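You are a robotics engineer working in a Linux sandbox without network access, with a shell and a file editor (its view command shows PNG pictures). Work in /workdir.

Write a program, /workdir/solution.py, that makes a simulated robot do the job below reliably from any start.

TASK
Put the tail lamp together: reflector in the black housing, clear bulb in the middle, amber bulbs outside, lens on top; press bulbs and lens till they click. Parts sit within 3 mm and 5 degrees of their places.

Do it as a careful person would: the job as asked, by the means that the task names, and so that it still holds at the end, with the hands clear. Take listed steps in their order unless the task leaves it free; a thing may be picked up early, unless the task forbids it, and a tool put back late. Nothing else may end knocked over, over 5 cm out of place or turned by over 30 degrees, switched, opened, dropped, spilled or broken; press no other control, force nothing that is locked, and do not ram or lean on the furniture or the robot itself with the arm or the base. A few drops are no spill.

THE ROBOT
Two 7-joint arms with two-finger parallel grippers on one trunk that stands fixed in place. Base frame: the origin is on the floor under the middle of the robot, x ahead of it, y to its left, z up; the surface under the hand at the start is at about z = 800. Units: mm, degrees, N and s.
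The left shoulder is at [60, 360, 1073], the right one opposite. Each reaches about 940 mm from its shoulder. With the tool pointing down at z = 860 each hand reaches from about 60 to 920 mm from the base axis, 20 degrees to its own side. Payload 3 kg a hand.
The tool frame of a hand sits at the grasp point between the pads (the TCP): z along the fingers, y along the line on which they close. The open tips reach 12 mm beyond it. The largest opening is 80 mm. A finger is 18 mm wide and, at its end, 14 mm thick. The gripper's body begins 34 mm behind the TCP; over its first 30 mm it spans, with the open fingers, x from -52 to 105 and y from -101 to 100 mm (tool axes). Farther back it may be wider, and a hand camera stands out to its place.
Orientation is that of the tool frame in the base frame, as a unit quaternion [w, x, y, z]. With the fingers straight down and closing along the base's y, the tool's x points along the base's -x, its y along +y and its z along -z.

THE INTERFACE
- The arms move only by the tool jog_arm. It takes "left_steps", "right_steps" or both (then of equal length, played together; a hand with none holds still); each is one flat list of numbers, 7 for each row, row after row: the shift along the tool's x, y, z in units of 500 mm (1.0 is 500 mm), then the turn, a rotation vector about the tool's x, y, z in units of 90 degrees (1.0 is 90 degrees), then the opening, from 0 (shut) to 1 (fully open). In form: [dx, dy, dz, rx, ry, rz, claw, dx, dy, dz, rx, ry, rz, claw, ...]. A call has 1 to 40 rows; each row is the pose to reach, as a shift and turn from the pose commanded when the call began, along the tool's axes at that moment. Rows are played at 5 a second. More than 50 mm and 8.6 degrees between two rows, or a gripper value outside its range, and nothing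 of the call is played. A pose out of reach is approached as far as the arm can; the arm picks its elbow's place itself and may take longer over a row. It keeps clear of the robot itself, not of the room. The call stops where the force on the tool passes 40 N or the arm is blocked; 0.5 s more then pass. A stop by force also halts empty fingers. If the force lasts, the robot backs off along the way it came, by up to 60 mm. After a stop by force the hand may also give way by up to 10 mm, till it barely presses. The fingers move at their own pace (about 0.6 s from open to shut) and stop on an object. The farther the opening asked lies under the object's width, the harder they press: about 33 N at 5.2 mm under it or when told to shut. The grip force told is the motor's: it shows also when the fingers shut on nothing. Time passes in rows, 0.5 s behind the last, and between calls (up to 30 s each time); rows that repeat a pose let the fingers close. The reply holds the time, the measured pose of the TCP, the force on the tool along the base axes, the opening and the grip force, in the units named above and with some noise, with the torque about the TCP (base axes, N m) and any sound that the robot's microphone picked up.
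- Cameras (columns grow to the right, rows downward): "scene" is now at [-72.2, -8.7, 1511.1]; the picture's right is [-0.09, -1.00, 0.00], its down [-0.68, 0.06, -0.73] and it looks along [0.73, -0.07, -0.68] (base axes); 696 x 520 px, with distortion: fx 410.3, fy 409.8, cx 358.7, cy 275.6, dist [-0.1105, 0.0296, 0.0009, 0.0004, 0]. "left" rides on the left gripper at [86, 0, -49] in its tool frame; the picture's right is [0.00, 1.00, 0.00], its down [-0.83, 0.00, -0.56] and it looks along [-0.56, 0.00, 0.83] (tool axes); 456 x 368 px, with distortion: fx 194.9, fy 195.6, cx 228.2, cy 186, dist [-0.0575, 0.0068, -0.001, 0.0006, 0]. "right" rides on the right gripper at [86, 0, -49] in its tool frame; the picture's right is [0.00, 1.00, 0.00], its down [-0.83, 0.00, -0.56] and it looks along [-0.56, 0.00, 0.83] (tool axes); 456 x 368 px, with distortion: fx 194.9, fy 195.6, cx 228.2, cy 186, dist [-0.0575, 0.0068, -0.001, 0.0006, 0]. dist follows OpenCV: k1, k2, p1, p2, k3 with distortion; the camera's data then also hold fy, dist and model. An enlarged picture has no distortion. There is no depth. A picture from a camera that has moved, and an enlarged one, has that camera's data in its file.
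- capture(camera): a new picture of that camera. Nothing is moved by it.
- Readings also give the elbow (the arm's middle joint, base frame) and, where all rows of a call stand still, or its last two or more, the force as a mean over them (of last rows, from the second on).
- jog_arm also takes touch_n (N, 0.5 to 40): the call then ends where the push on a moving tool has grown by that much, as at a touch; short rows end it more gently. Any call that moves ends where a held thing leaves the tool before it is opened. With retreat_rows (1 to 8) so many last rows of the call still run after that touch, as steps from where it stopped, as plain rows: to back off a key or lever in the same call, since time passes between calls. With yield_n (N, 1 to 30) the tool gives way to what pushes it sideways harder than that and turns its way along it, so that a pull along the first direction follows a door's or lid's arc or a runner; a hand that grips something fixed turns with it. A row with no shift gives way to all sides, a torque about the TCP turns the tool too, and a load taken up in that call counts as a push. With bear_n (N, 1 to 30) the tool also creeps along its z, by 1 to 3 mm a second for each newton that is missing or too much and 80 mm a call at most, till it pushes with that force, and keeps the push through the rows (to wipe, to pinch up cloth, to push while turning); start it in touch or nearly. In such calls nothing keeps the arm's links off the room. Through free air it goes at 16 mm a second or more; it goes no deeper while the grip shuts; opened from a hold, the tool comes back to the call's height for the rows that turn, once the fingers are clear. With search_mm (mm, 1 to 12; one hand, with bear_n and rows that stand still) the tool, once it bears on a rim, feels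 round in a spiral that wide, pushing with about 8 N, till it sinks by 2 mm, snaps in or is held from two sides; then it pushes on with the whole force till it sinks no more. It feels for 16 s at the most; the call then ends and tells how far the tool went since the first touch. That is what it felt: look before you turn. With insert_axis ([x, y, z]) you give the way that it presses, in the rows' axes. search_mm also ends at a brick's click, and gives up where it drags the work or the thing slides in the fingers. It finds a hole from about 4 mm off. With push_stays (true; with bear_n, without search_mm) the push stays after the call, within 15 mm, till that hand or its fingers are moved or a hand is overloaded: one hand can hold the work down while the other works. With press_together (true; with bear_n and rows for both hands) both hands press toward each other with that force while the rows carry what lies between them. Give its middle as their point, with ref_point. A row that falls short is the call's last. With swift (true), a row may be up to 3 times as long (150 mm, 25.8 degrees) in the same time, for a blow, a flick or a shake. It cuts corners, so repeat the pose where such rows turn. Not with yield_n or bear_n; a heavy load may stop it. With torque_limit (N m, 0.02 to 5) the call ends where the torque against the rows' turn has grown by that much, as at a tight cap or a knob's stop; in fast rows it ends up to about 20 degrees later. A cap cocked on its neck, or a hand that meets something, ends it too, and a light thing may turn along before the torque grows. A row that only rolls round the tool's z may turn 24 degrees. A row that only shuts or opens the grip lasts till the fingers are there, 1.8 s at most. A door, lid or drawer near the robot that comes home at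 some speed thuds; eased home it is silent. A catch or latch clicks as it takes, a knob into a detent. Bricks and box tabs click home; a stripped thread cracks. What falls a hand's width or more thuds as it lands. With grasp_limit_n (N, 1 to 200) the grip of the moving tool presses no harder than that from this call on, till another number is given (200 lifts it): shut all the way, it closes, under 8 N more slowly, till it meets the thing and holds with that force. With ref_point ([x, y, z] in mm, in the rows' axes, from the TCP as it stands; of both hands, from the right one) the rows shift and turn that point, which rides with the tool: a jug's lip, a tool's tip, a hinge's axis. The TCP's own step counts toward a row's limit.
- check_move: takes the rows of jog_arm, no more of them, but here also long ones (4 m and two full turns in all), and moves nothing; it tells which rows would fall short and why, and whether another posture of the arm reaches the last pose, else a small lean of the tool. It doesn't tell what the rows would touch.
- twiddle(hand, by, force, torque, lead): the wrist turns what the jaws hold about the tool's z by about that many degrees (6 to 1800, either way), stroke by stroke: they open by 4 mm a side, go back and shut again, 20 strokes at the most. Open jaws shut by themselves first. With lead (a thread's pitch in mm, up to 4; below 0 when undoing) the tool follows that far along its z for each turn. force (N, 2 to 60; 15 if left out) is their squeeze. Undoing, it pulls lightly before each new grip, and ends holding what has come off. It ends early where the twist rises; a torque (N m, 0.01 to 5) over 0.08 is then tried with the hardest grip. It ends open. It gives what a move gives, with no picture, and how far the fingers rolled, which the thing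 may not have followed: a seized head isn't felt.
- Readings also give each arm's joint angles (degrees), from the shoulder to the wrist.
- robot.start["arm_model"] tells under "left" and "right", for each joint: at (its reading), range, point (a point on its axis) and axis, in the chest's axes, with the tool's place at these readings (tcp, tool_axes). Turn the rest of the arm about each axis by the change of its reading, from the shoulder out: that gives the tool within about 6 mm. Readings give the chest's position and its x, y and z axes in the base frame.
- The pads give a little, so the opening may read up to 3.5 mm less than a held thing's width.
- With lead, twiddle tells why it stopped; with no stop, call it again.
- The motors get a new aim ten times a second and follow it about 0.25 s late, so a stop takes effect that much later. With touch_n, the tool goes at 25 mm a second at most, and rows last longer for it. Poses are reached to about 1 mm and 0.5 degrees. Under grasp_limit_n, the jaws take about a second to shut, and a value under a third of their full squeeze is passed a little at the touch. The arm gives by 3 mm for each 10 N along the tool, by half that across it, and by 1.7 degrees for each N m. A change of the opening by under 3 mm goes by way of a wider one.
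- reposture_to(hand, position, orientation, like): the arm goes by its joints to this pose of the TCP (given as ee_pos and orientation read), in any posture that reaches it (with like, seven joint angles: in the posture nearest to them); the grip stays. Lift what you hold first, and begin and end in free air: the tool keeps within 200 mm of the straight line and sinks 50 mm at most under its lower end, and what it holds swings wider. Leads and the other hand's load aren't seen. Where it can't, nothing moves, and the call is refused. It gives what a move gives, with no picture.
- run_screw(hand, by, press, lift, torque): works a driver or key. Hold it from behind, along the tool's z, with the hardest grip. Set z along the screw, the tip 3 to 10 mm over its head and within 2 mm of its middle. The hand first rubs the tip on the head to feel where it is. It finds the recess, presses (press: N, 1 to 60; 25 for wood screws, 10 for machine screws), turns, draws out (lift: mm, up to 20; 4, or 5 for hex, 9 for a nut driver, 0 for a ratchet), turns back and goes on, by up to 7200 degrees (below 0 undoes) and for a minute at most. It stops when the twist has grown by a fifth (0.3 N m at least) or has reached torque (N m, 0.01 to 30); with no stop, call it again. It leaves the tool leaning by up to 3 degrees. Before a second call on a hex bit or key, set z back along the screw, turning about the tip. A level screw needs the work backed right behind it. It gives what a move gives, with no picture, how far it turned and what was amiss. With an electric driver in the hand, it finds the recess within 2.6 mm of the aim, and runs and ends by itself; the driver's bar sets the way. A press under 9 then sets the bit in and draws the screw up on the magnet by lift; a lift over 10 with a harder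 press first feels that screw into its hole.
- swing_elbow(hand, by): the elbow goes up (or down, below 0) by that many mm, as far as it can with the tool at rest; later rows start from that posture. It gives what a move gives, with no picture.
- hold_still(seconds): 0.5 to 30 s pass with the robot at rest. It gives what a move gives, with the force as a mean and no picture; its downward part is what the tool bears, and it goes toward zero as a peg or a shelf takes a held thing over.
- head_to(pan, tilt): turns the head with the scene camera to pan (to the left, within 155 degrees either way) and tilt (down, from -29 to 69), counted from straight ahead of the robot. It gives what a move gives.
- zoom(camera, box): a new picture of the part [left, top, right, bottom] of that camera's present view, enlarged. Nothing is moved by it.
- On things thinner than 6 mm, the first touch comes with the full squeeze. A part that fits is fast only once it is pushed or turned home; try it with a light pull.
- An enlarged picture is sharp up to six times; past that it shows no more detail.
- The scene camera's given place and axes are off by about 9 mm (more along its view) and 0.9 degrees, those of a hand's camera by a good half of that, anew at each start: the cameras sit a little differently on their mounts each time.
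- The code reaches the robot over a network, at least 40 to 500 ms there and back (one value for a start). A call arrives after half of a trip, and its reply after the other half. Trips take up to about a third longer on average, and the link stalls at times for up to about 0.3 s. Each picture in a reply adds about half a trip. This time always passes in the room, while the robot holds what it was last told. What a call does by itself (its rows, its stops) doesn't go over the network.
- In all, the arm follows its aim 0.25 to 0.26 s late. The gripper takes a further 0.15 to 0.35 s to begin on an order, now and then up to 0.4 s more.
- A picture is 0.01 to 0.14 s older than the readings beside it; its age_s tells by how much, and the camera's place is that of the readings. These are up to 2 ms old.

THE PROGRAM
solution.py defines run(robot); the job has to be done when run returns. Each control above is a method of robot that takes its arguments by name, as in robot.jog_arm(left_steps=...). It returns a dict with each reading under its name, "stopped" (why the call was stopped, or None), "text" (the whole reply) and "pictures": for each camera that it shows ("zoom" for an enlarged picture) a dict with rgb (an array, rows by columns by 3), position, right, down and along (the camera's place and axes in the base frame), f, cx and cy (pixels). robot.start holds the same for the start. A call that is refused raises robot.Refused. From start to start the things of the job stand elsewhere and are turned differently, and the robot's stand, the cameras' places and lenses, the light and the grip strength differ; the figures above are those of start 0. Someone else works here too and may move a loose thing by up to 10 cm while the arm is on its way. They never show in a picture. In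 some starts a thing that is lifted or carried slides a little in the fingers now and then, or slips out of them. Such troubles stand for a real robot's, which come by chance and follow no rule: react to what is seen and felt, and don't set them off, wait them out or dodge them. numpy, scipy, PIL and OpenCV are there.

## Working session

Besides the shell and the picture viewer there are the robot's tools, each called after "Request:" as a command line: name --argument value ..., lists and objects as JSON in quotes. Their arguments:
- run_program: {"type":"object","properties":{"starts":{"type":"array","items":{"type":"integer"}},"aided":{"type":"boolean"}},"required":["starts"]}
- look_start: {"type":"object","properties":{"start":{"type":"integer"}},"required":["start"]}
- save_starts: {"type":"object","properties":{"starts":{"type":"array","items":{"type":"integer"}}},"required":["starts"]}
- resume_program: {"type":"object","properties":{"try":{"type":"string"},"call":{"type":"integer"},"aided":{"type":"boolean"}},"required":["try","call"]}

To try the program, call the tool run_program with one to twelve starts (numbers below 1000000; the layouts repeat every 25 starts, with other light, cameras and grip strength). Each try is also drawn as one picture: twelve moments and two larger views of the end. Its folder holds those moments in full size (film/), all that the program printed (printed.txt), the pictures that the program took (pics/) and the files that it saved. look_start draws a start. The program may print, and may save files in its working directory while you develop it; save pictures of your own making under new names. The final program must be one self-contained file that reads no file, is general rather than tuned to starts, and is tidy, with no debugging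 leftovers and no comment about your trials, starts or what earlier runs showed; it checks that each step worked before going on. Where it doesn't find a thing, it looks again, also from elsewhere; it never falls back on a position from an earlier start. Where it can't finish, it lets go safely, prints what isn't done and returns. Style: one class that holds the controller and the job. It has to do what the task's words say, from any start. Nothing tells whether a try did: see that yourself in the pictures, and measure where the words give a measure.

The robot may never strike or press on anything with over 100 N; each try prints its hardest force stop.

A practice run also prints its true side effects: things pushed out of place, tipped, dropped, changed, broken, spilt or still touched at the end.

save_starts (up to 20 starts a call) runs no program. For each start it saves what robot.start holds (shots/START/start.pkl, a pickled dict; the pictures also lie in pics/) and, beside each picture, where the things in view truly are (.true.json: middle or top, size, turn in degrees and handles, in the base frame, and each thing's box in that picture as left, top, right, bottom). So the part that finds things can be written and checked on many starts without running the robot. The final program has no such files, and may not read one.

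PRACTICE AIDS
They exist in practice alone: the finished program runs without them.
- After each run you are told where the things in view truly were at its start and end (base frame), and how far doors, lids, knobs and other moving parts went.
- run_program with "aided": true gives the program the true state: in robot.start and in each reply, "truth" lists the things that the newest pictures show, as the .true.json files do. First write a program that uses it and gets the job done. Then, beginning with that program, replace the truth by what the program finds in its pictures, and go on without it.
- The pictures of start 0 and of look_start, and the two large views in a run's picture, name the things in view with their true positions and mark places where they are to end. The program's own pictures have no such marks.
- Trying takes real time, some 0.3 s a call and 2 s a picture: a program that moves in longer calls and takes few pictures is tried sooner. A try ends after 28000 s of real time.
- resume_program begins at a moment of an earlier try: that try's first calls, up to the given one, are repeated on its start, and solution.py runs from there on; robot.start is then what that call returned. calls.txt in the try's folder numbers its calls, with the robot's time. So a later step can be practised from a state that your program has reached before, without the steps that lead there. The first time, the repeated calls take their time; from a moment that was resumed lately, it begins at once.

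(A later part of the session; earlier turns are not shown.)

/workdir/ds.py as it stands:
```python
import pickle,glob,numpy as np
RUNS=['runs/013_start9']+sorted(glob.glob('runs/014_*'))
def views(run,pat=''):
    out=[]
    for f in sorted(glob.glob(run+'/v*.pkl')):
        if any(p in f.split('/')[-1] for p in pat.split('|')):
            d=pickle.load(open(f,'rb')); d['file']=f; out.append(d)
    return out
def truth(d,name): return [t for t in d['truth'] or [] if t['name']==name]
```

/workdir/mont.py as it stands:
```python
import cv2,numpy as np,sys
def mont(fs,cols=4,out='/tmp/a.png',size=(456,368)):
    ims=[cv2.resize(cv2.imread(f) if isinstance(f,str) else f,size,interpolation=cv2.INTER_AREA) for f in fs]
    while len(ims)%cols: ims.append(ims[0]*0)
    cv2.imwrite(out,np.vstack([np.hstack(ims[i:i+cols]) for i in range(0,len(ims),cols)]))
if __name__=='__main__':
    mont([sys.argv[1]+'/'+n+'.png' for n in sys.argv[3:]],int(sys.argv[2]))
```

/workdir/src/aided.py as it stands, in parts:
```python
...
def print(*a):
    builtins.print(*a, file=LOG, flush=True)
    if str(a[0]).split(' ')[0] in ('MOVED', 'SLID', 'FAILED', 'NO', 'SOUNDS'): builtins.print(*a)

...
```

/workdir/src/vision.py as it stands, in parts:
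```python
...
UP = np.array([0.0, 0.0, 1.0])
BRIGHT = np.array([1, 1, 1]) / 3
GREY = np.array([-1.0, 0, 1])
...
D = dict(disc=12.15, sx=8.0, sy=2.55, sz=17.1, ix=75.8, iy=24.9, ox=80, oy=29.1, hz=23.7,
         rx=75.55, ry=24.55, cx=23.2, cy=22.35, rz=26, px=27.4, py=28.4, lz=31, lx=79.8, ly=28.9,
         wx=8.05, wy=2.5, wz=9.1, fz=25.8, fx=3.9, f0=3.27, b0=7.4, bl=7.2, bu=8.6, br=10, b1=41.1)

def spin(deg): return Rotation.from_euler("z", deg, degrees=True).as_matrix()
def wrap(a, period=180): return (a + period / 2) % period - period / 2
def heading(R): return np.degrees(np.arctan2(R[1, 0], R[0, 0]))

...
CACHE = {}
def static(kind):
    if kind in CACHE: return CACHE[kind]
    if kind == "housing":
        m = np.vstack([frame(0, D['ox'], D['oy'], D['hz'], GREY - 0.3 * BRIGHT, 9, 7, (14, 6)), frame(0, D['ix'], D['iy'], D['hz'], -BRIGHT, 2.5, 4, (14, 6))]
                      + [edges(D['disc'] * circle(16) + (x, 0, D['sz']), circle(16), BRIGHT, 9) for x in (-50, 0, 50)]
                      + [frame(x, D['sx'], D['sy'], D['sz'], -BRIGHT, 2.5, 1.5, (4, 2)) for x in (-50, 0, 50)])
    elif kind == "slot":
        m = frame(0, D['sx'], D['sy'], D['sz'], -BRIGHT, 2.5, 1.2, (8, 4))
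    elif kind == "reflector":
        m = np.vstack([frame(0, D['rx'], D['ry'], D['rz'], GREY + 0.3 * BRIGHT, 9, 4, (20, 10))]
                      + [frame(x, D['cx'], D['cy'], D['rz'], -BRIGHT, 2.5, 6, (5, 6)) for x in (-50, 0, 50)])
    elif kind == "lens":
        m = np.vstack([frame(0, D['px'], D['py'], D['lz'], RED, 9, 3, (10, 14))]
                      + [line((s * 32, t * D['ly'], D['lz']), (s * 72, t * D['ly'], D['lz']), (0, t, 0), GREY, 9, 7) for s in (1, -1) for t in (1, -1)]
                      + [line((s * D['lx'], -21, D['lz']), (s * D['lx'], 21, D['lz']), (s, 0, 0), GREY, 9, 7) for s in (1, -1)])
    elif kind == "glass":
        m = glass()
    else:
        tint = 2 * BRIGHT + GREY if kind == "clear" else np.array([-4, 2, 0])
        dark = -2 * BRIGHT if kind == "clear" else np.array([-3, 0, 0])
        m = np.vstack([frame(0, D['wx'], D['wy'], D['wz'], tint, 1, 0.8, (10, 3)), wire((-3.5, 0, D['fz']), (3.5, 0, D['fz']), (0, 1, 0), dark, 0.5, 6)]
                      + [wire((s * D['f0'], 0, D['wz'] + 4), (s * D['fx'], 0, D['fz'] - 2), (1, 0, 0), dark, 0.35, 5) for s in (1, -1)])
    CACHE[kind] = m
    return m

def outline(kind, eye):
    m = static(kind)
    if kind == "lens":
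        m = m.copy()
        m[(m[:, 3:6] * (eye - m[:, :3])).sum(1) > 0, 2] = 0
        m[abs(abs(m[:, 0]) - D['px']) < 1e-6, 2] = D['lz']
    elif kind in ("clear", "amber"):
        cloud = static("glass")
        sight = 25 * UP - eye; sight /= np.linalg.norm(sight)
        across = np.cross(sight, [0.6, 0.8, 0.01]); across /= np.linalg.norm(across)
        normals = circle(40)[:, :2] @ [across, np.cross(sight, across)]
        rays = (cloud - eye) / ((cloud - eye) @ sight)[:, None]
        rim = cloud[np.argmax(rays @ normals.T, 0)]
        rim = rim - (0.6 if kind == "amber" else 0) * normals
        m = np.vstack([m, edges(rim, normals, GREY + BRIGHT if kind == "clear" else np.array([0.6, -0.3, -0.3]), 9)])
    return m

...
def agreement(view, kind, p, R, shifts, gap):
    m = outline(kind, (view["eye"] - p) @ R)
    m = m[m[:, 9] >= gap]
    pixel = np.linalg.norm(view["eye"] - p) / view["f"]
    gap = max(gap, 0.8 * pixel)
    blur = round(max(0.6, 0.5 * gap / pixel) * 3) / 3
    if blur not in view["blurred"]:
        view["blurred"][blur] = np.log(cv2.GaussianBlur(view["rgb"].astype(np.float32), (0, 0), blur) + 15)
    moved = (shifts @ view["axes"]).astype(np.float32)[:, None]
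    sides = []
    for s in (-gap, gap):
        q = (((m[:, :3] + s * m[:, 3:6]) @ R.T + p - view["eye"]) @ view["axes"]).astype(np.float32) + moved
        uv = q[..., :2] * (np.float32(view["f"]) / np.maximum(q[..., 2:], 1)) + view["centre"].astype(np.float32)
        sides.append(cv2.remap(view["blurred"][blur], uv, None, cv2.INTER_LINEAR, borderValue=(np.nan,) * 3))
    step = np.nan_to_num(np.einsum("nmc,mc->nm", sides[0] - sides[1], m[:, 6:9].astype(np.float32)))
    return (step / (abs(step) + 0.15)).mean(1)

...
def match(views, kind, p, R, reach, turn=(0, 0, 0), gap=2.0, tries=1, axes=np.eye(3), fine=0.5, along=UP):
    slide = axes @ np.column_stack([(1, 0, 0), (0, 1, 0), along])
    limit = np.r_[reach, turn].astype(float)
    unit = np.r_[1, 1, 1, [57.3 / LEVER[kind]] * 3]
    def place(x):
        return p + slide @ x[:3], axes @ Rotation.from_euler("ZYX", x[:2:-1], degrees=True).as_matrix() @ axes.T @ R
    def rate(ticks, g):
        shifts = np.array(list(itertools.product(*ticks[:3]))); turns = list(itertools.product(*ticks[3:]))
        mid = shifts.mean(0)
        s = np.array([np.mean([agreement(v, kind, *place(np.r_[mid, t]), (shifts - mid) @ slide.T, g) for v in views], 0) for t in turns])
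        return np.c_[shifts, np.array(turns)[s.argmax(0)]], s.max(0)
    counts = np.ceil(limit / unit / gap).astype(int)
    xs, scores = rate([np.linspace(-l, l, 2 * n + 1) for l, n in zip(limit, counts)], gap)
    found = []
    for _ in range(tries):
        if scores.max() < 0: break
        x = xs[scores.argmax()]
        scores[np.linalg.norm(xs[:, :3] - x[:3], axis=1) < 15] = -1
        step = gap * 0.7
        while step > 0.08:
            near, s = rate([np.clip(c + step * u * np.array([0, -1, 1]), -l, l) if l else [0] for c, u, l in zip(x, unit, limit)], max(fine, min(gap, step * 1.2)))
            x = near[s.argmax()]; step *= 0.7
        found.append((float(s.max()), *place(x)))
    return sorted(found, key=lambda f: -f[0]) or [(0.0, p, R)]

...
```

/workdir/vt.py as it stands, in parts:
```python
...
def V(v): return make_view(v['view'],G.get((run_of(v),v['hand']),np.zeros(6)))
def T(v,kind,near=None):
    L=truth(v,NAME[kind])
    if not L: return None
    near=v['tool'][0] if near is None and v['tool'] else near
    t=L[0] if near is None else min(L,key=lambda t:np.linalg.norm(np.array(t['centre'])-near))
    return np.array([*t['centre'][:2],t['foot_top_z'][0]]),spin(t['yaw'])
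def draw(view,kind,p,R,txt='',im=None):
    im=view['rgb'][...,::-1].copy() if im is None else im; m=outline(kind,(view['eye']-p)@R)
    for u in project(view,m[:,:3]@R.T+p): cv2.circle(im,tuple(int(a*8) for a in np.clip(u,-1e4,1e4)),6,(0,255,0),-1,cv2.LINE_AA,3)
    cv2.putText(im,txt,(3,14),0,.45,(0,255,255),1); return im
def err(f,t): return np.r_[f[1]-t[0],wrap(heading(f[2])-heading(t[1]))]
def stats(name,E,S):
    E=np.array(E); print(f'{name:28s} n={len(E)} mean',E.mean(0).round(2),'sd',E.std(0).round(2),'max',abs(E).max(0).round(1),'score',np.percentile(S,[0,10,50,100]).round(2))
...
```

View /tmp/a.png

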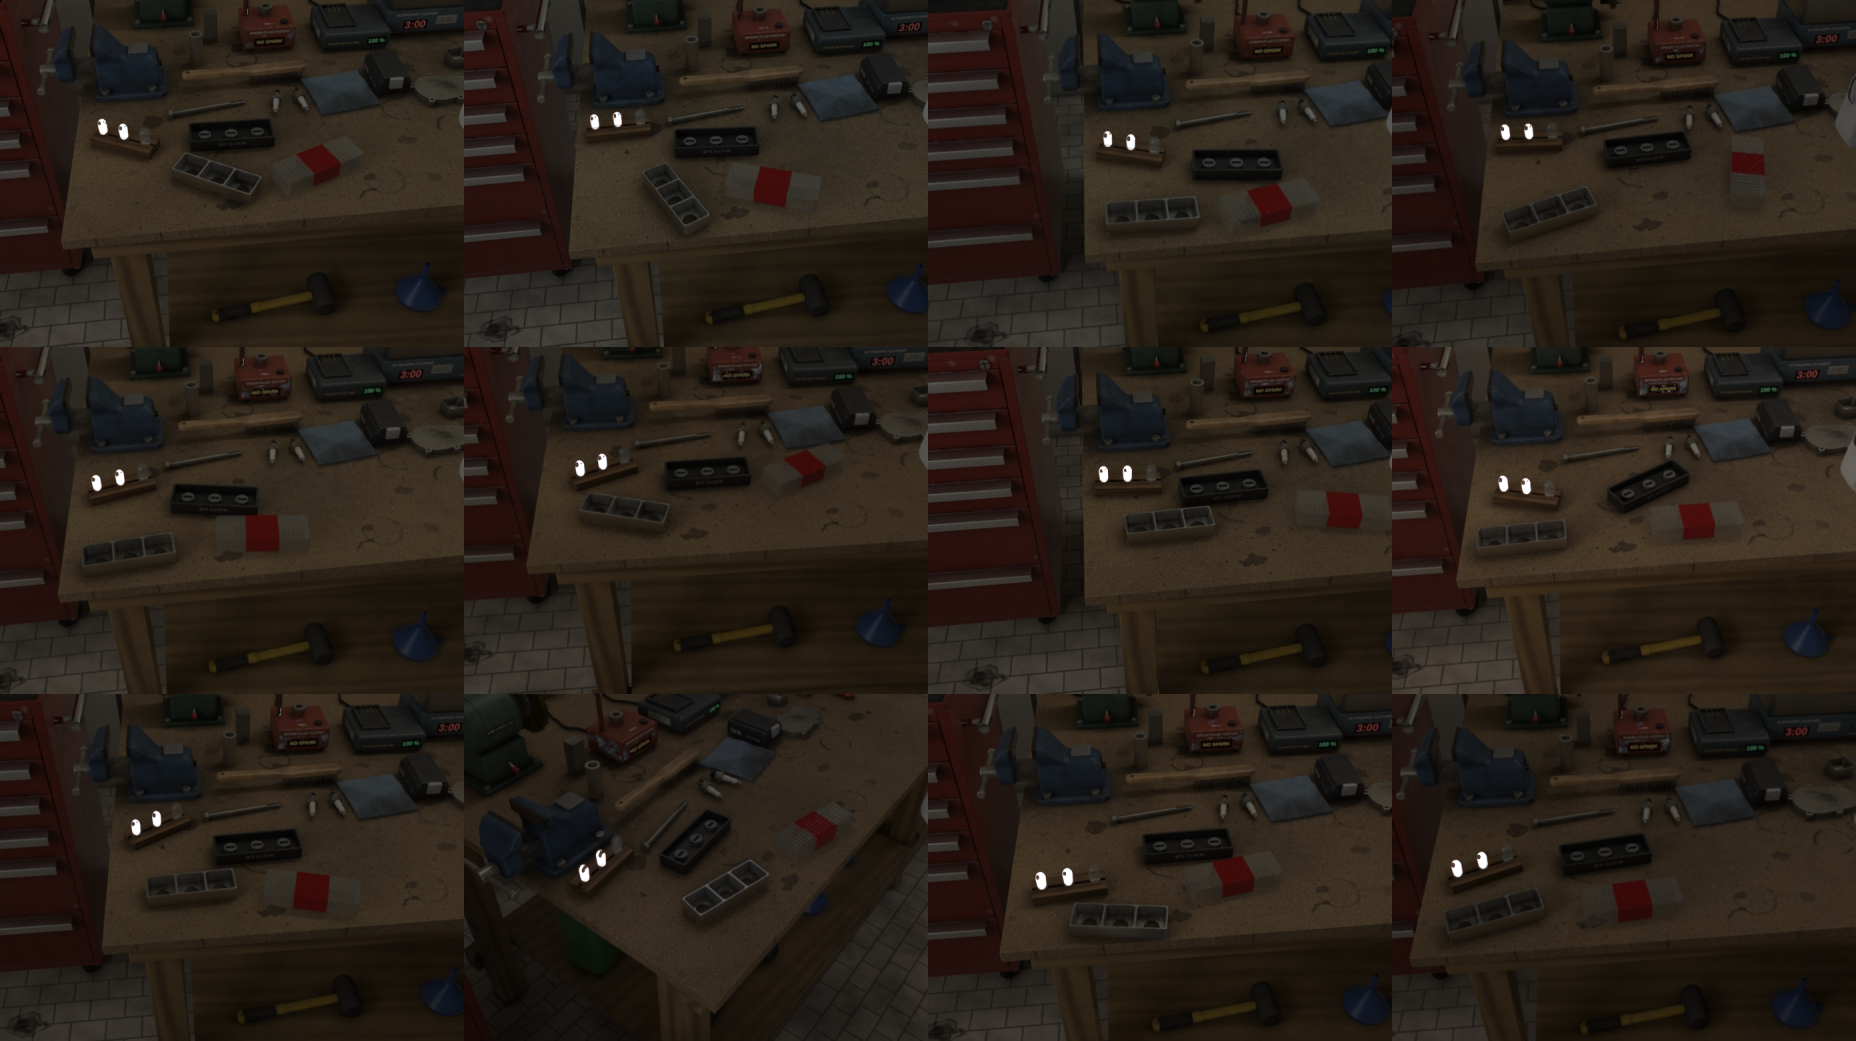

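```bash
cd /workdir && python - <<'EOF'
s=open('src/vision.py').read()
s=s.replace('''    m = m[m[:, 9] >= gap]
    pixel = np.linalg.norm(view["eye"] - p) / view["f"]
    gap = max(gap, 0.8 * pixel)
''','''    pixel = np.linalg.norm(view["eye"] - p) / view["f"]
    gap = max(gap, 0.8 * pixel)
    m = m[m[:, 9] >= min(gap, m[:, 9].max())]
''')
s=s.replace('''        step = gap * 0.7
        while step > 0.08:
            near, s = rate([np.clip(c + step * u * np.array([0, -1, 1]), -l, l) if l else [0] for c, u, l in zip(x, unit, limit)], max(fine, min(gap, step * 1.2)))
            x = near[s.argmax()]; step *= 0.7
''','''        step = gap * 0.6
        for _ in range(40):
            near, s = rate([np.clip(c + step * u * np.array([0, -1, 1]), -l, l) if l else [0] for c, u, l in zip(x, unit, limit)], max(fine, min(gap, step * 2)))
            if s.max() - s[0] < 1e-3 or np.allclose(x, near[s.argmax()]):
                step /= 2
            x = near[s.argmax()]
            if step < 0.06: break
''').replace("if s.max() - s[0] < 1e-3 or np.allclose","if np.allclose")
s+='''
def amber_spots(view, z):
    r, g, b = np.moveaxis(np.log(cv2.GaussianBlur(view["rgb"].astype(np.float32), (0, 0), 0.7) + 15), -1, 0)
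    mask = (r - g > 0.35) & (g - b > 0.4) & (r - b > 1.15)
    _, _, boxes, middles = cv2.connectedComponentsWithStats(mask.astype(np.uint8))
    spots = []
    for box, middle in zip(boxes[1:], middles[1:]):
        ray = view["axes"] @ np.r_[(middle - view["centre"]) / view["f"], 1]
        depth = (z - view["eye"][2]) / ray[2]
        if depth > 0 and 130 < box[4] * (depth / view["f"]) ** 2 < 1500:
            spots.append(view["eye"] + depth * ray)
    return spots
'''
open('src/vision.py','w').write(s)
EOF
cat > t6.py <<'EOF'
from vt import *
np.set_printoptions(suppress=True,linewidth=200)
for r in RUNS:
    v=views(r,'scene')[0]; w=V(v); A=amber_spots(w,833)
    d=A[1]-A[0]; ax=spin(np.degrees(np.arctan2(d[1],d[0]))); mid=(A[0]+A[1])/2-23*UP
    F=match([w],'clear',mid,ax,(110,5,0),gap=3,tries=4,axes=ax)
    e=A[0]-T(v,'amber',A[0])[0]
    print(r[5:],len(A),e[:2].round(),[(round(f[0],2),(err(f,T(v,'clear'))[:2]-e[:2]).round().tolist()) for f in F[:3]],err(F[0],T(v,'clear'))[3].round())
def inhand(v,kind,rel,twist):
    p,R=v['tool']; ax=spin(v['aim']['yaw']); w=V(v); box=kind in('lens','reflector')
    if box: f=match([w],kind,p+ax@rel,ax,(9,1.5,9),(0,6,2),gap=2,axes=ax)[0]
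    else:
        f=match([w],kind,p+ax@rel,ax@spin(twist),(6,1.5,8),(0,0,0),gap=1.5,axes=ax)[0]
        f=match([w],kind,f[1],f[2],(2,1,3),(0,9,35),gap=.8,axes=ax,fine=.3)[0]
    t=T(v,kind)
    return f,np.r_[ax.T@(f[1]-p),Rotation.from_matrix(ax.T@f[2]).as_euler('YXZ',degrees=True)[0],wrap(heading(f[2])-v['aim']['yaw'])],np.r_[ax.T@(t[0]-p),0,wrap(heading(t[1])-v['aim']['yaw'])]
if __name__=='__main__':
  for kind in ('reflector','lens','clear','amber'):
    E=[];S=[];E0=[];t0=time.time()
    for r in RUNS:
        for v in views(r,f'{kind}_grip|{kind}_lift|{kind}_over|{kind}_entry'):
            f,x,t=inhand(v,kind,v['held']['rel'],v['held']['twist'])
            if 'grip' in v['tag']: x0,tt0=x,t; E0.append(np.r_[(x-t)[:4],wrap(x[4]-t[4])]); continue
            e=(x-x0)-(t-tt0); e[4]=wrap(e[4]); E.append(e); S.append(f[0]); dt=t-tt0; dt[4]=wrap(dt[4])
            if abs(e[:3]).max()>1.6 or abs(e[3:]).max()>3 or abs(dt).max()>2.5: print('   ',v['file'][5:],'err',e.round(1),'true',dt.round(1),round(f[0],2))
    stats(kind+' change',E,S); stats(kind+' grip',E0,S); print(round((time.time()-t0)/len(E),2))
EOF
python t6.py
```

```text
013_start9 2 [-22.   1.] [(0.73, [1.0, 1.0]), (0.44, [35.0, 58.0]), (0.4, [48.0, 97.0])] 1.0
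014_start100 2 [ -2. -17.] [(0.77, [0.0, 1.0]), (0.47, [5.0, 27.0]), (0.35, [3.0, 66.0])] 2.0
014_start101 2 [-17.  -3.] [(0.53, [-0.0, 2.0]), (0.26, [41.0, 143.0]), (0.26, [25.0, 61.0])] 0.0
014_start102 2 [-26.  10.] [(0.71, [-1.0, 3.0]), (0.41, [8.0, 62.0]), (0.29, [10.0, 118.0])] 0.0
014_start103 2 [-34.   6.] [(0.71, [-1.0, 1.0]), (0.41, [-13.0, 69.0]), (0.4, [-2.0, 28.0])] 2.0
014_start104 2 [35. -4.] [(0.72, [-2.0, -0.0]), (0.41, [-5.0, 24.0]), (0.33, [-21.0, 63.0])] -0.0
014_start105 2 [ 1. -1.] [(0.75, [-1.0, -1.0]), (0.37, [10.0, 62.0]), (0.36, [7.0, 26.0])] 0.0
014_start106 2 [-9. -5.] [(0.56, [-1.0, 2.0]), (0.37, [22.0, 64.0]), (0.27, [30.0, 102.0])] -1.0
014_start107 2 [ -1. -18.] [(0.74, [-2.0, 0.0]), (0.38, [-28.0, 59.0]), (0.36, [-8.0, 23.0])] 0.0
014_start108 2 [-15.   5.] [(0.53, [0.0, 1.0]), (0.27, [-59.0, 42.0]), (0.15, [-115.0, 100.0])] -0.0
014_start110 2 [ -7. -23.] [(0.56, [-1.0, -0.0]), (0.21, [-3.0, 64.0]), (0.17, [-10.0, 109.0])] 0.0
014_start111 2 [-10.   7.] [(0.52, [-2.0, -0.0]), (0.27, [-6.0, 27.0]), (0.25, [-22.0, 69.0])] -1.0
014_start112 2 [-11.   2.] [(0.56, [-0.0, 3.0]), (0.27, [7.0, 29.0]), (0.25, [11.0, 71.0])] 0.0
    014_start100/v13_reflector_entry.pkl err [-1.6 -0.4  0.2 -0.2 -0.2] true [1.  0.7 0.1 0.  0. ] 0.62
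    014_start101/v13_reflector_entry.pkl err [ 0.6 -0.1  0.  -0.4 -0.1] true [-0.2  0.2 -5.   0.   0. ] 0.61
    014_start102/v12_reflector_over.pkl err [-0.6 -0.4  0.1  0.3 -0.1] true [ 0.1  0.3 -3.9  0.   0. ] 0.58
    014_start102/v13_reflector_entry.pkl err [-0.9 -0.2  0.4  0.2 -0.1] true [ 0.4  0.2 -4.7  0.   0. ] 0.63
    014_start110/v12_reflector_over.pkl err [-0.4  0.3 -0.1  0.1  0.1] true [-0.2 -0.  -4.8  0.   0. ] 0.59
    014_start110/v13_reflector_entry.pkl err [-0.2  0.2  0.2  0.1  0.1] true [-0.1 -0.1 -5.5  0.   0. ] 0.64
reflector change             n=39 mean [-0.25 -0.18  0.02  0.03  0.05] sd [0.54 0.49 0.34 0.17 0.19] max [1.6 1.  0.7 0.4 0.6] score [0.44 0.53 0.6  0.68]
reflector grip               n=13 mean [ 0.18  0.15  0.25 -0.04 -0.01] sd [0.61 0.71 0.38 0.1  0.24] max [1.  1.7 0.9 0.1 0.4] score [0.44 0.53 0.6  0.68]
0.39
    013_start9/v56_lens_over.pkl err [-5.5 -0.5  2.3  0.9 -2.4] true [ 0.3  0.8 -1.   0.   0. ] 0.26
    013_start9/v57_lens_entry.pkl err [-2.3 -0.6  1.   0.3 -0.1] true [ 0.1  1.  -0.5  0.   0. ] 0.25
    014_start101/v54_lens_over.pkl err [-3.8 -0.1  0.9 -0.6 -0.3] true [ 0.  -0.1 -0.1  0.   0. ] 0.38
    014_start101/v55_lens_entry.pkl err [-2.5 -0.5  1.2 -0.6 -0.4] true [ 0.8  0.3 -0.8  0.   0. ] 0.41
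    014_start103/v55_lens_over.pkl err [-1.9 -0.3  0.8  0.6  0.1] true [ 0.1  0.4 -0.2  0.   0. ] 0.36
    014_start107/v55_lens_over.pkl err [-2.9 -0.2  1.4 -1.   0.1] true [-0.1 -0.1 -1.2  0.   0. ] 0.32
lens change                  n=33 mean [-0.81 -0.16  0.45 -0.03 -0.08] sd [1.35 0.46 0.65 0.55 0.58] max [5.5 1.5 2.3 2.2 2.4] score [0.19 0.31 0.38 0.48]
lens grip                    n=11 mean [-0.3  -0.28  0.24  0.1   0.05] sd [0.77 0.52 0.38 0.15 0.32] max [1.4 1.1 1.  0.3 0.6] score [0.19 0.31 0.38 0.48]
0.34
    014_start107/v19_clear_lift.pkl err [ 1.1  0.1 -0.2 -3.1 -1.9] true [ 0.4  0.  -1.2  0.  14. ] 0.58
    014_start107/v21_clear_over.pkl err [ 1.3 -0.4 -0.8 -1.7 -0.9] true [-0.5 -0.2 -4.5  0.  15. ] 0.64
    014_start107/v22_clear_entry.pkl err [ 0.9 -0.3 -1.6 -1.7 -0.4] true [-0.2 -0.3 -4.   0.  15. ] 0.6
clear change                 n=33 mean [ 0.28 -0.18 -0.12 -0.42 -0.23] sd [0.53 0.4  0.6  0.77 0.78] max [1.3 0.8 1.6 3.1 1.9] score [0.58 0.59 0.64 0.71]
clear grip                   n=11 mean [-0.39  0.25  0.68  0.04 -0.21] sd [0.51 0.72 0.67 0.29 0.46] max [1.1 1.5 1.6 0.9 1.3] score [0.58 0.59 0.64 0.71]
0.59
    013_start9/v32_amber_over.pkl err [-0.2  0.2  2.1 -0.9 -1.4] true [ 0.   0.2 -0.1  0.   1. ] 0.48
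    013_start9/v33_amber_entry.pkl err [-0.5  0.4  4.5 -1.7 -2.3] true [-0.1  0.1 -0.3  0.   1. ] 0.43
    014_start100/v32_amber_entry.pkl err [-0.4  0.2  2.2 -0.9 -0. ] true [ 0.3 -0.1 -0.8  0.   0. ] 0.44
    014_start101/v31_amber_over.pkl err [ 1.8  0.7 -1.9  0.4  0.4] true [-0.7 -0.4  0.6  0.   0. ] 0.51
    014_start101/v32_amber_entry.pkl err [ 1.7  0.3 -0.6  0.4  0.4] true [-0.6 -0.3 -0.1  0.   0. ] 0.45
    014_start103/v45_amber_over.pkl err [ 0.1 -0.4  0.9 -0.9 -0.4] true [-0.6 -0.  -0.2  0.  18. ] 0.55
    014_start103/v46_amber_entry.pkl err [ 0.6 -0.9  0.1 -0.1  1.3] true [-0.5  0.4  0.   0.  18. ] 0.49
    014_start104/v31_amber_over.pkl err [ 0.  -0.4  1.8 -1.3 -0. ] true [-0.   0.5  0.2  0.   0. ] 0.53
    014_start104/v32_amber_entry.pkl err [-1.1 -1.   3.  -1.3  0.4] true [ 0.5  1.1 -0.3  0.   0. ] 0.49
    014_start104/v45_amber_over.pkl err [-1.1 -0.6  2.4 -0.4 -0.4] true [ 0.   0.3 -0.5  0.   0. ] 0.53
    014_start106/v31_amber_over.pkl err [-1.7  0.9  2.4 -0.9  0.9] true [ 0.7 -0.3  0.1  0.   0. ] 0.48
    014_start106/v32_amber_entry.pkl err [-1.   1.4  2.3 -0.9  0. ] true [-0.2 -1.   0.2  0.   0. ] 0.44
    014_start106/v46_amber_entry.pkl err [-0.1  0.4  4.3 -1.9  0.9] true [ 0.8 -0.9 -0.8  0.   0. ] 0.5
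    014_start107/v45_amber_over.pkl err [-2.6  0.8  3.6 -1.3  0. ] true [ 0.6  0.1 -0.4  0.  15. ] 0.54
    014_start107/v46_amber_entry.pkl err [-2.3  1.4  2.3 -0.5  0. ] true [ 0.2  0.5  0.7  0.  15. ] 0.46
    014_start108/v41_amber_lift.pkl err [-2.5  0.1  2.2  0.4 -0.4] true [ 1.1 -0.1 -0.3  0.   0. ] 0.56
    014_start110/v41_amber_over.pkl err [-1.1 -0.7  3.5 -1.7  0.9] true [-0.4  0.4 -0.3  0.   0. ] 0.52
    014_start111/v31_amber_over.pkl err [-1.7 -0.4  0.5  0.4 -2. ] true [ 0.6 -0.3  0.4  0.  12. ] 0.53
    014_start111/v32_amber_entry.pkl err [-0.8 -0.4 -0.2  1.2  0.4] true [ 0.2 -0.1  0.   0.  12. ] 0.5
    014_start112/v31_amber_over.pkl err [-0.1  0.6  0.8 -0.4  0.9] true [ -0.2  -0.9  -0.6   0.  -10. ] 0.51
    014_start112/v32_amber_entry.pkl err [ 0.4  0.4 -0.6 -0.  -0.4] true [  0.1  -0.2  -0.7   0.  -10. ] 0.48
    014_start112/v39_amber_lift.pkl err [-0.4 -0.   0.7  0.   0.4] true [-0.7 -0.1 -1.6  0.   3. ] 0.59
    014_start112/v41_amber_over.pkl err [-1.   0.3  0.6  0.   0.4] true [-0.4 -0.3 -1.3  0.   3. ] 0.55
    014_start112/v42_amber_entry.pkl err [-0.5 -0.1  0.3 -0.9  0.4] true [-0.5 -0.4 -1.1  0.   3. ] 0.47
amber change                 n=66 mean [-0.35 -0.02  1.08 -0.49  0.05] sd [0.84 0.55 1.11 0.68 0.71] max [2.6 1.4 4.5 1.9 2.3] score [0.43 0.47 0.53 0.66]
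amber grip                   n=22 mean [ 0.74  0.21 -1.78  1.28 -0.43] sd [1.23 0.9  1.95 0.59 0.71] max [3.5 1.7 6.  2.8 2.1] score [0.43 0.47 0.53 0.66]
0.55
```

```bash
cd /workdir && python - <<'EOF'
s=open('src/vision.py').read()
s=s.replace('(0.6 if kind == "amber" else 0)','(D["shr"] if kind == "amber" else 0)').replace('np.array([0.6, -0.3, -0.3]), 9)','np.array(D["ac"]), 9)').replace('b1=41.1)','b1=41.1, shr=0.6, ac=(0.6,-0.3,-0.3))')
open('src/vision.py','w').write(s)
EOF
cat > t7.py <<'EOF'
from t6 import *
data=[views(r,'amber_grip|amber_lift|amber_over|amber_entry') for r in RUNS]
for ac,shr in [((1,-1,0),0),((1.5,-1.5,0),0),((1.5,-1.5,0),0.15),((2,-2,0),0.1),((2,-1.5,0),0.1)]:
    D['ac']=ac; D['shr']=shr; kind='amber'; E=[];S=[];E0=[]
    for L in data:
        for v in L:
            f,x,t=inhand(v,kind,v['held']['rel'],v['held']['twist'])
            if 'grip' in v['tag']: x0,tt0=x,t; E0.append(np.r_[(x-t)[:4],wrap(x[4]-t[4])]); continue
            e=(x-x0)-(t-tt0); e[4]=wrap(e[4]); E.append(e); S.append(f[0])
    print(ac,shr); stats(kind+' change',E,S); stats(kind+' grip',E0,S)
EOF
python t7.py
python - <<'EOF'
import sys; sys.path.insert(0,'.')
from t6 import *
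ims=[]
for r,p in [('runs/013_start9','lens_lift|lens_over|lens_entry'),('runs/014_start101','lens_over'),('runs/014_start107','lens_lift|lens_over'),('runs/014_start108','lens_grip|lens_over')]:
    for v in views(r,p):
        f,x,t=inhand(v,'lens',v['held']['rel'],0); ims.append(draw(V(v),'lens',f[1],f[2],v['file'][9:]+f' {f[0]:.2f}'))
mont(ims,4)
EOF
```

```text
013_start9 2 [-22.   1.] [(0.73, [1.0, 1.0]), (0.44, [35.0, 58.0]), (0.4, [48.0, 97.0])] 1.0
014_start100 2 [ -2. -17.] [(0.77, [0.0, 1.0]), (0.47, [5.0, 27.0]), (0.35, [3.0, 66.0])] 2.0
014_start101 2 [-17.  -3.] [(0.53, [-0.0, 2.0]), (0.26, [41.0, 143.0]), (0.26, [25.0, 61.0])] 0.0
014_start102 2 [-26.  10.] [(0.71, [-1.0, 3.0]), (0.41, [8.0, 62.0]), (0.29, [10.0, 118.0])] 0.0
014_start103 2 [-34.   6.] [(0.71, [-1.0, 1.0]), (0.41, [-13.0, 69.0]), (0.4, [-2.0, 28.0])] 2.0
014_start104 2 [35. -4.] [(0.72, [-2.0, -0.0]), (0.41, [-5.0, 24.0]), (0.33, [-21.0, 63.0])] -0.0
014_start105 2 [ 1. -1.] [(0.75, [-1.0, -1.0]), (0.37, [10.0, 62.0]), (0.36, [7.0, 26.0])] 0.0
014_start106 2 [-9. -5.] [(0.56, [-1.0, 2.0]), (0.37, [22.0, 64.0]), (0.27, [30.0, 102.0])] -1.0
014_start107 2 [ -1. -18.] [(0.74, [-2.0, 0.0]), (0.38, [-28.0, 59.0]), (0.36, [-8.0, 23.0])] 0.0
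014_start108 2 [-15.   5.] [(0.53, [0.0, 1.0]), (0.27, [-59.0, 42.0]), (0.15, [-115.0, 100.0])] -0.0
014_start110 2 [ -7. -23.] [(0.56, [-1.0, -0.0]), (0.21, [-3.0, 64.0]), (0.17, [-10.0, 109.0])] 0.0
014_start111 2 [-10.   7.] [(0.52, [-2.0, -0.0]), (0.27, [-6.0, 27.0]), (0.25, [-22.0, 69.0])] -1.0
014_start112 2 [-11.   2.] [(0.56, [-0.0, 3.0]), (0.27, [7.0, 29.0]), (0.25, [11.0, 71.0])] 0.0
(1, -1, 0) 0
amber change                 n=66 mean [-0.59 -0.02  1.33 -0.41  0.13] sd [0.89 0.55 1.59 0.88 0.89] max [2.1 1.4 5.9 3.  2.7] score [0.46 0.49 0.56 0.66]
amber grip                   n=22 mean [ 1.    0.22 -2.06  1.85 -0.41] sd [1.07 0.9  1.37 0.81 0.72] max [3.9 1.6 4.6 3.  1.7] score [0.46 0.49 0.56 0.66]
(1.5, -1.5, 0) 0
amber change                 n=66 mean [-0.76 -0.03  1.76 -0.54  0.32] sd [0.95 0.55 1.81 0.98 1.03] max [2.8 1.3 7.1 3.  3. ] score [0.48 0.53 0.6  0.7 ]
amber grip                   n=22 mean [ 1.19  0.23 -2.54  1.99 -0.57] sd [1.09 0.9  1.82 0.87 0.77] max [3.9 1.6 7.1 3.  1.9] score [0.48 0.53 0.6  0.7 ]
(1.5, -1.5, 0) 0.15
amber change                 n=66 mean [-0.69 -0.01  1.65 -0.46  0.39] sd [1.22 0.54 1.86 0.79 1.08] max [3.  1.4 5.7 2.1 2.9] score [0.5  0.53 0.58 0.69]
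amber grip                   n=22 mean [ 0.86  0.21 -1.88  1.71 -0.65] sd [1.35 0.9  1.64 0.73 0.65] max [4.3 1.7 5.9 2.6 1.9] score [0.5  0.53 0.58 0.69]
(2, -2, 0) 0.1
amber change                 n=66 mean [-0.77 -0.    1.77 -0.4   0.23] sd [1.13 0.54 2.11 0.95 1.05] max [2.9 1.3 7.  2.4 2.9] score [0.52 0.56 0.62 0.72]
amber grip                   n=22 mean [ 1.06  0.19 -2.26  1.76 -0.55] sd [1.03 0.91 1.92 0.96 0.87] max [3.8 1.6 6.  2.8 2.2] score [0.52 0.56 0.62 0.72]
(2, -1.5, 0) 0.1
amber change                 n=66 mean [ 0.11  0.01  0.2  -0.22 -0.06] sd [0.79 0.54 1.18 0.57 0.88] max [2.6 1.6 3.9 1.7 2.1] score [0.56 0.59 0.64 0.72]
amber grip                   n=22 mean [ 0.04  0.18 -0.47  1.43 -0.29] sd [0.94 0.9  1.07 0.51 0.83] max [2.8 1.6 2.7 2.3 2.1] score [0.56 0.59 0.64 0.72]
013_start9 2 [-22.   1.] [(0.73, [1.0, 1.0]), (0.44, [35.0, 58.0]), (0.4, [48.0, 97.0])] 1.0
014_start100 2 [ -2. -17.] [(0.77, [0.0, 1.0]), (0.47, [5.0, 27.0]), (0.35, [3.0, 66.0])] 2.0
014_start101 2 [-17.  -3.] [(0.53, [-0.0, 2.0]), (0.26, [41.0, 143.0]), (0.26, [25.0, 61.0])] 0.0
014_start102 2 [-26.  10.] [(0.71, [-1.0, 3.0]), (0.41, [8.0, 62.0]), (0.29, [10.0, 118.0])] 0.0
014_start103 2 [-34.   6.] [(0.71, [-1.0, 1.0]), (0.41, [-13.0, 69.0]), (0.4, [-2.0, 28.0])] 2.0
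014_start104 2 [35. -4.] [(0.72, [-2.0, -0.0]), (0.41, [-5.0, 24.0]), (0.33, [-21.0, 63.0])] -0.0
014_start105 2 [ 1. -1.] [(0.75, [-1.0, -1.0]), (0.37, [10.0, 62.0]), (0.36, [7.0, 26.0])] 0.0
014_start106 2 [-9. -5.] [(0.56, [-1.0, 2.0]), (0.37, [22.0, 64.0]), (0.27, [30.0, 102.0])] -1.0
014_start107 2 [ -1. -18.] [(0.74, [-2.0, 0.0]), (0.38, [-28.0, 59.0]), (0.36, [-8.0, 23.0])] 0.0
014_start108 2 [-15.   5.] [(0.53, [0.0, 1.0]), (0.27, [-59.0, 42.0]), (0.15, [-115.0, 100.0])] -0.0
014_start110 2 [ -7. -23.] [(0.56, [-1.0, -0.0]), (0.21, [-3.0, 64.0]), (0.17, [-10.0, 109.0])] 0.0
014_start111 2 [-10.   7.] [(0.52, [-2.0, -0.0]), (0.27, [-6.0, 27.0]), (0.25, [-22.0, 69.0])] -1.0
014_start112 2 [-11.   2.] [(0.56, [-0.0, 3.0]), (0.27, [7.0, 29.0]), (0.25, [11.0, 71.0])] 0.0
```

View /tmp/a.png

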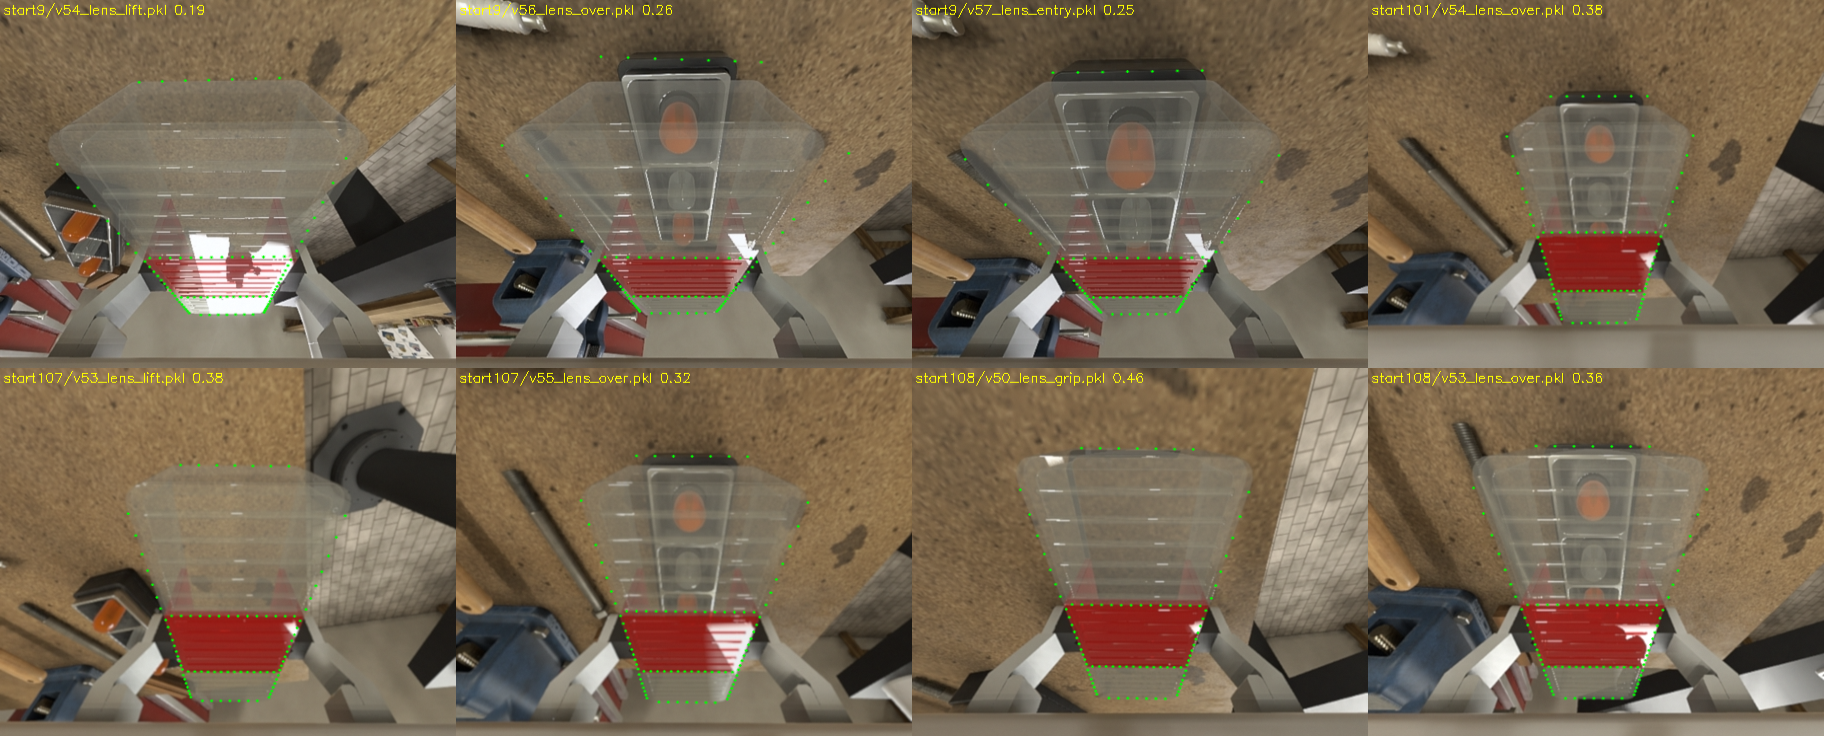

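```bash
cd /workdir && python - <<'EOF'
s=open('t6.py').read()
a=s.index('for r in RUNS:\n    v=views(r,\'scene\')'); b=s.index('def inhand')
open('t6.py','w').write(s[:a]+s[b:])
s=open('src/vision.py').read()
s=s.replace("(0, t, 0), GREY, 9, 7)","(0, t, 0), GREY + D['lb'] * BRIGHT, 9, 7)").replace("(s, 0, 0), GREY, 9, 7)","(s, 0, 0), GREY + D['lb'] * BRIGHT, 9, 7)").replace("shr=0.6","lb=0, shr=0.6")
open('src/vision.py','w').write(s)
EOF
cat > t7.py <<'EOF'
from t6 import *
def test(kind):
    vision.CACHE.clear(); E=[];S=[];E0=[]
    for r in RUNS:
        for v in views(r,f'{kind}_grip|{kind}_lift|{kind}_over|{kind}_entry'):
            f,x,t=inhand(v,kind,v['held']['rel'],v['held']['twist'])
            if 'grip' in v['tag']: x0,tt0=x,t; E0.append(np.r_[(x-t)[:4],wrap(x[4]-t[4])]); continue
            e=(x-x0)-(t-tt0); e[4]=wrap(e[4]); E.append(e); S.append(f[0])
    stats(kind+' change',E,S); stats(kind+' grip',E0,S)
if sys.argv[1]=='a':
  for ac,shr in [((1.5,-0.5,0),0.1),((1.5,-1,0),0.1),((1.5,0,-.5),0.1),((1.5,-1,0.3),0.),((1.5,-1.2,0.5),0.05)]:
    D['ac']=ac; D['shr']=shr; print(ac,shr); test('amber')
else:
  for lb in (0.5,1,2):
    D['lb']=lb; print(lb); test('lens')
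EOF
OMP_NUM_THREADS=1 python t7.py a > /tmp/o1 & OMP_NUM_THREADS=1 python t7.py l > /tmp/o2; wait; cat /tmp/o1 /tmp/o2
```

```text
(1.5, -0.5, 0) 0.1
amber change                 n=66 mean [ 0.38  0.   -0.19 -0.27  0.39] sd [0.78 0.54 0.79 0.47 1.1 ] max [2.4 1.5 2.7 1.3 4.3] score [0.56 0.58 0.63 0.68]
amber grip                   n=22 mean [-0.2   0.18 -0.12  1.26 -0.53] sd [0.95 0.91 1.16 0.42 0.76] max [2.5 1.8 3.5 2.8 2.1] score [0.56 0.58 0.63 0.68]
(1.5, -1, 0) 0.1
amber change                 n=66 mean [ 0.25  0.01  0.01 -0.35  0.05] sd [0.73 0.53 0.79 0.44 0.77] max [2.8 1.5 3.3 1.3 2.1] score [0.55 0.57 0.63 0.69]
amber grip                   n=22 mean [-0.17  0.18 -0.15  1.47 -0.39] sd [0.91 0.91 0.91 0.45 0.7 ] max [2.5 1.7 1.9 2.8 2.1] score [0.55 0.57 0.63 0.69]
(1.5, 0, -0.5) 0.1
amber change                 n=66 mean [ 0.24 -0.01  0.05 -0.22  0.08] sd [0.87 0.53 1.22 0.64 1.09] max [2.1 1.4 5.8 3.2 3.4] score [0.36 0.6  0.64 0.69]
amber grip                   n=22 mean [ 0.12  0.18 -0.67  1.26 -0.31] sd [1.01 0.89 1.28 0.44 0.66] max [2.7 1.7 4.4 1.9 1.7] score [0.36 0.6  0.64 0.69]
(1.5, -1, 0.3) 0.0
amber change                 n=66 mean [ 0.23 -0.   -0.05 -0.21 -0.07] sd [0.68 0.54 0.67 0.52 0.98] max [1.8 1.5 2.4 1.7 3. ] score [0.42 0.58 0.63 0.67]
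amber grip                   n=22 mean [ 0.01  0.19 -0.42  1.32 -0.35] sd [0.96 0.92 1.01 0.48 0.76] max [2.6 1.7 2.7 2.8 1.7] score [0.42 0.58 0.63 0.67]
(1.5, -1.2, 0.5) 0.05
amber change                 n=66 mean [ 0.28  0.01 -0.14 -0.16  0.04] sd [0.67 0.53 0.73 0.5  1.04] max [1.8 1.6 2.2 1.3 3. ] score [0.4  0.56 0.62 0.66]
amber grip                   n=22 mean [-0.31  0.17  0.23  1.04 -0.24] sd [0.9  0.92 1.05 0.54 0.78] max [1.9 1.8 2.  2.8 1.7] score [0.4  0.56 0.62 0.66]
0.5
lens change                  n=33 mean [ 0.   -0.23  0.24 -0.07 -0.04] sd [0.63 0.61 0.53 0.47 0.5 ] max [1.9 1.8 1.4 2.1 1.2] score [0.26 0.35 0.43 0.51]
lens grip                    n=11 mean [-0.34 -0.29  0.23  0.11  0.02] sd [0.76 0.58 0.4  0.12 0.33] max [1.5 1.2 1.  0.3 0.7] score [0.26 0.35 0.43 0.51]
1
lens change                  n=33 mean [-0.21 -0.03  0.36  0.08 -0.1 ] sd [0.89 0.53 0.63 0.6  0.68] max [2.5 1.5 2.  2.1 2.1] score [0.27 0.37 0.45 0.54]
lens grip                    n=11 mean [-0.05 -0.44  0.09 -0.01  0.03] sd [0.93 0.59 0.55 0.34 0.51] max [2.2 1.2 1.1 0.6 0.9] score [0.27 0.37 0.45 0.54]
2
lens change                  n=33 mean [-0.38 -0.05  0.5   0.06 -0.  ] sd [0.87 0.59 0.61 0.53 0.68] max [2.4 1.6 1.6 2.1 2.2] score [0.29 0.39 0.47 0.57]
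lens grip                    n=11 mean [ 0.27 -0.43 -0.11 -0.08  0.05] sd [1.28 0.68 0.65 0.33 0.51] max [2.5 1.4 1.2 0.6 1. ] score [0.29 0.39 0.47 0.57]
```

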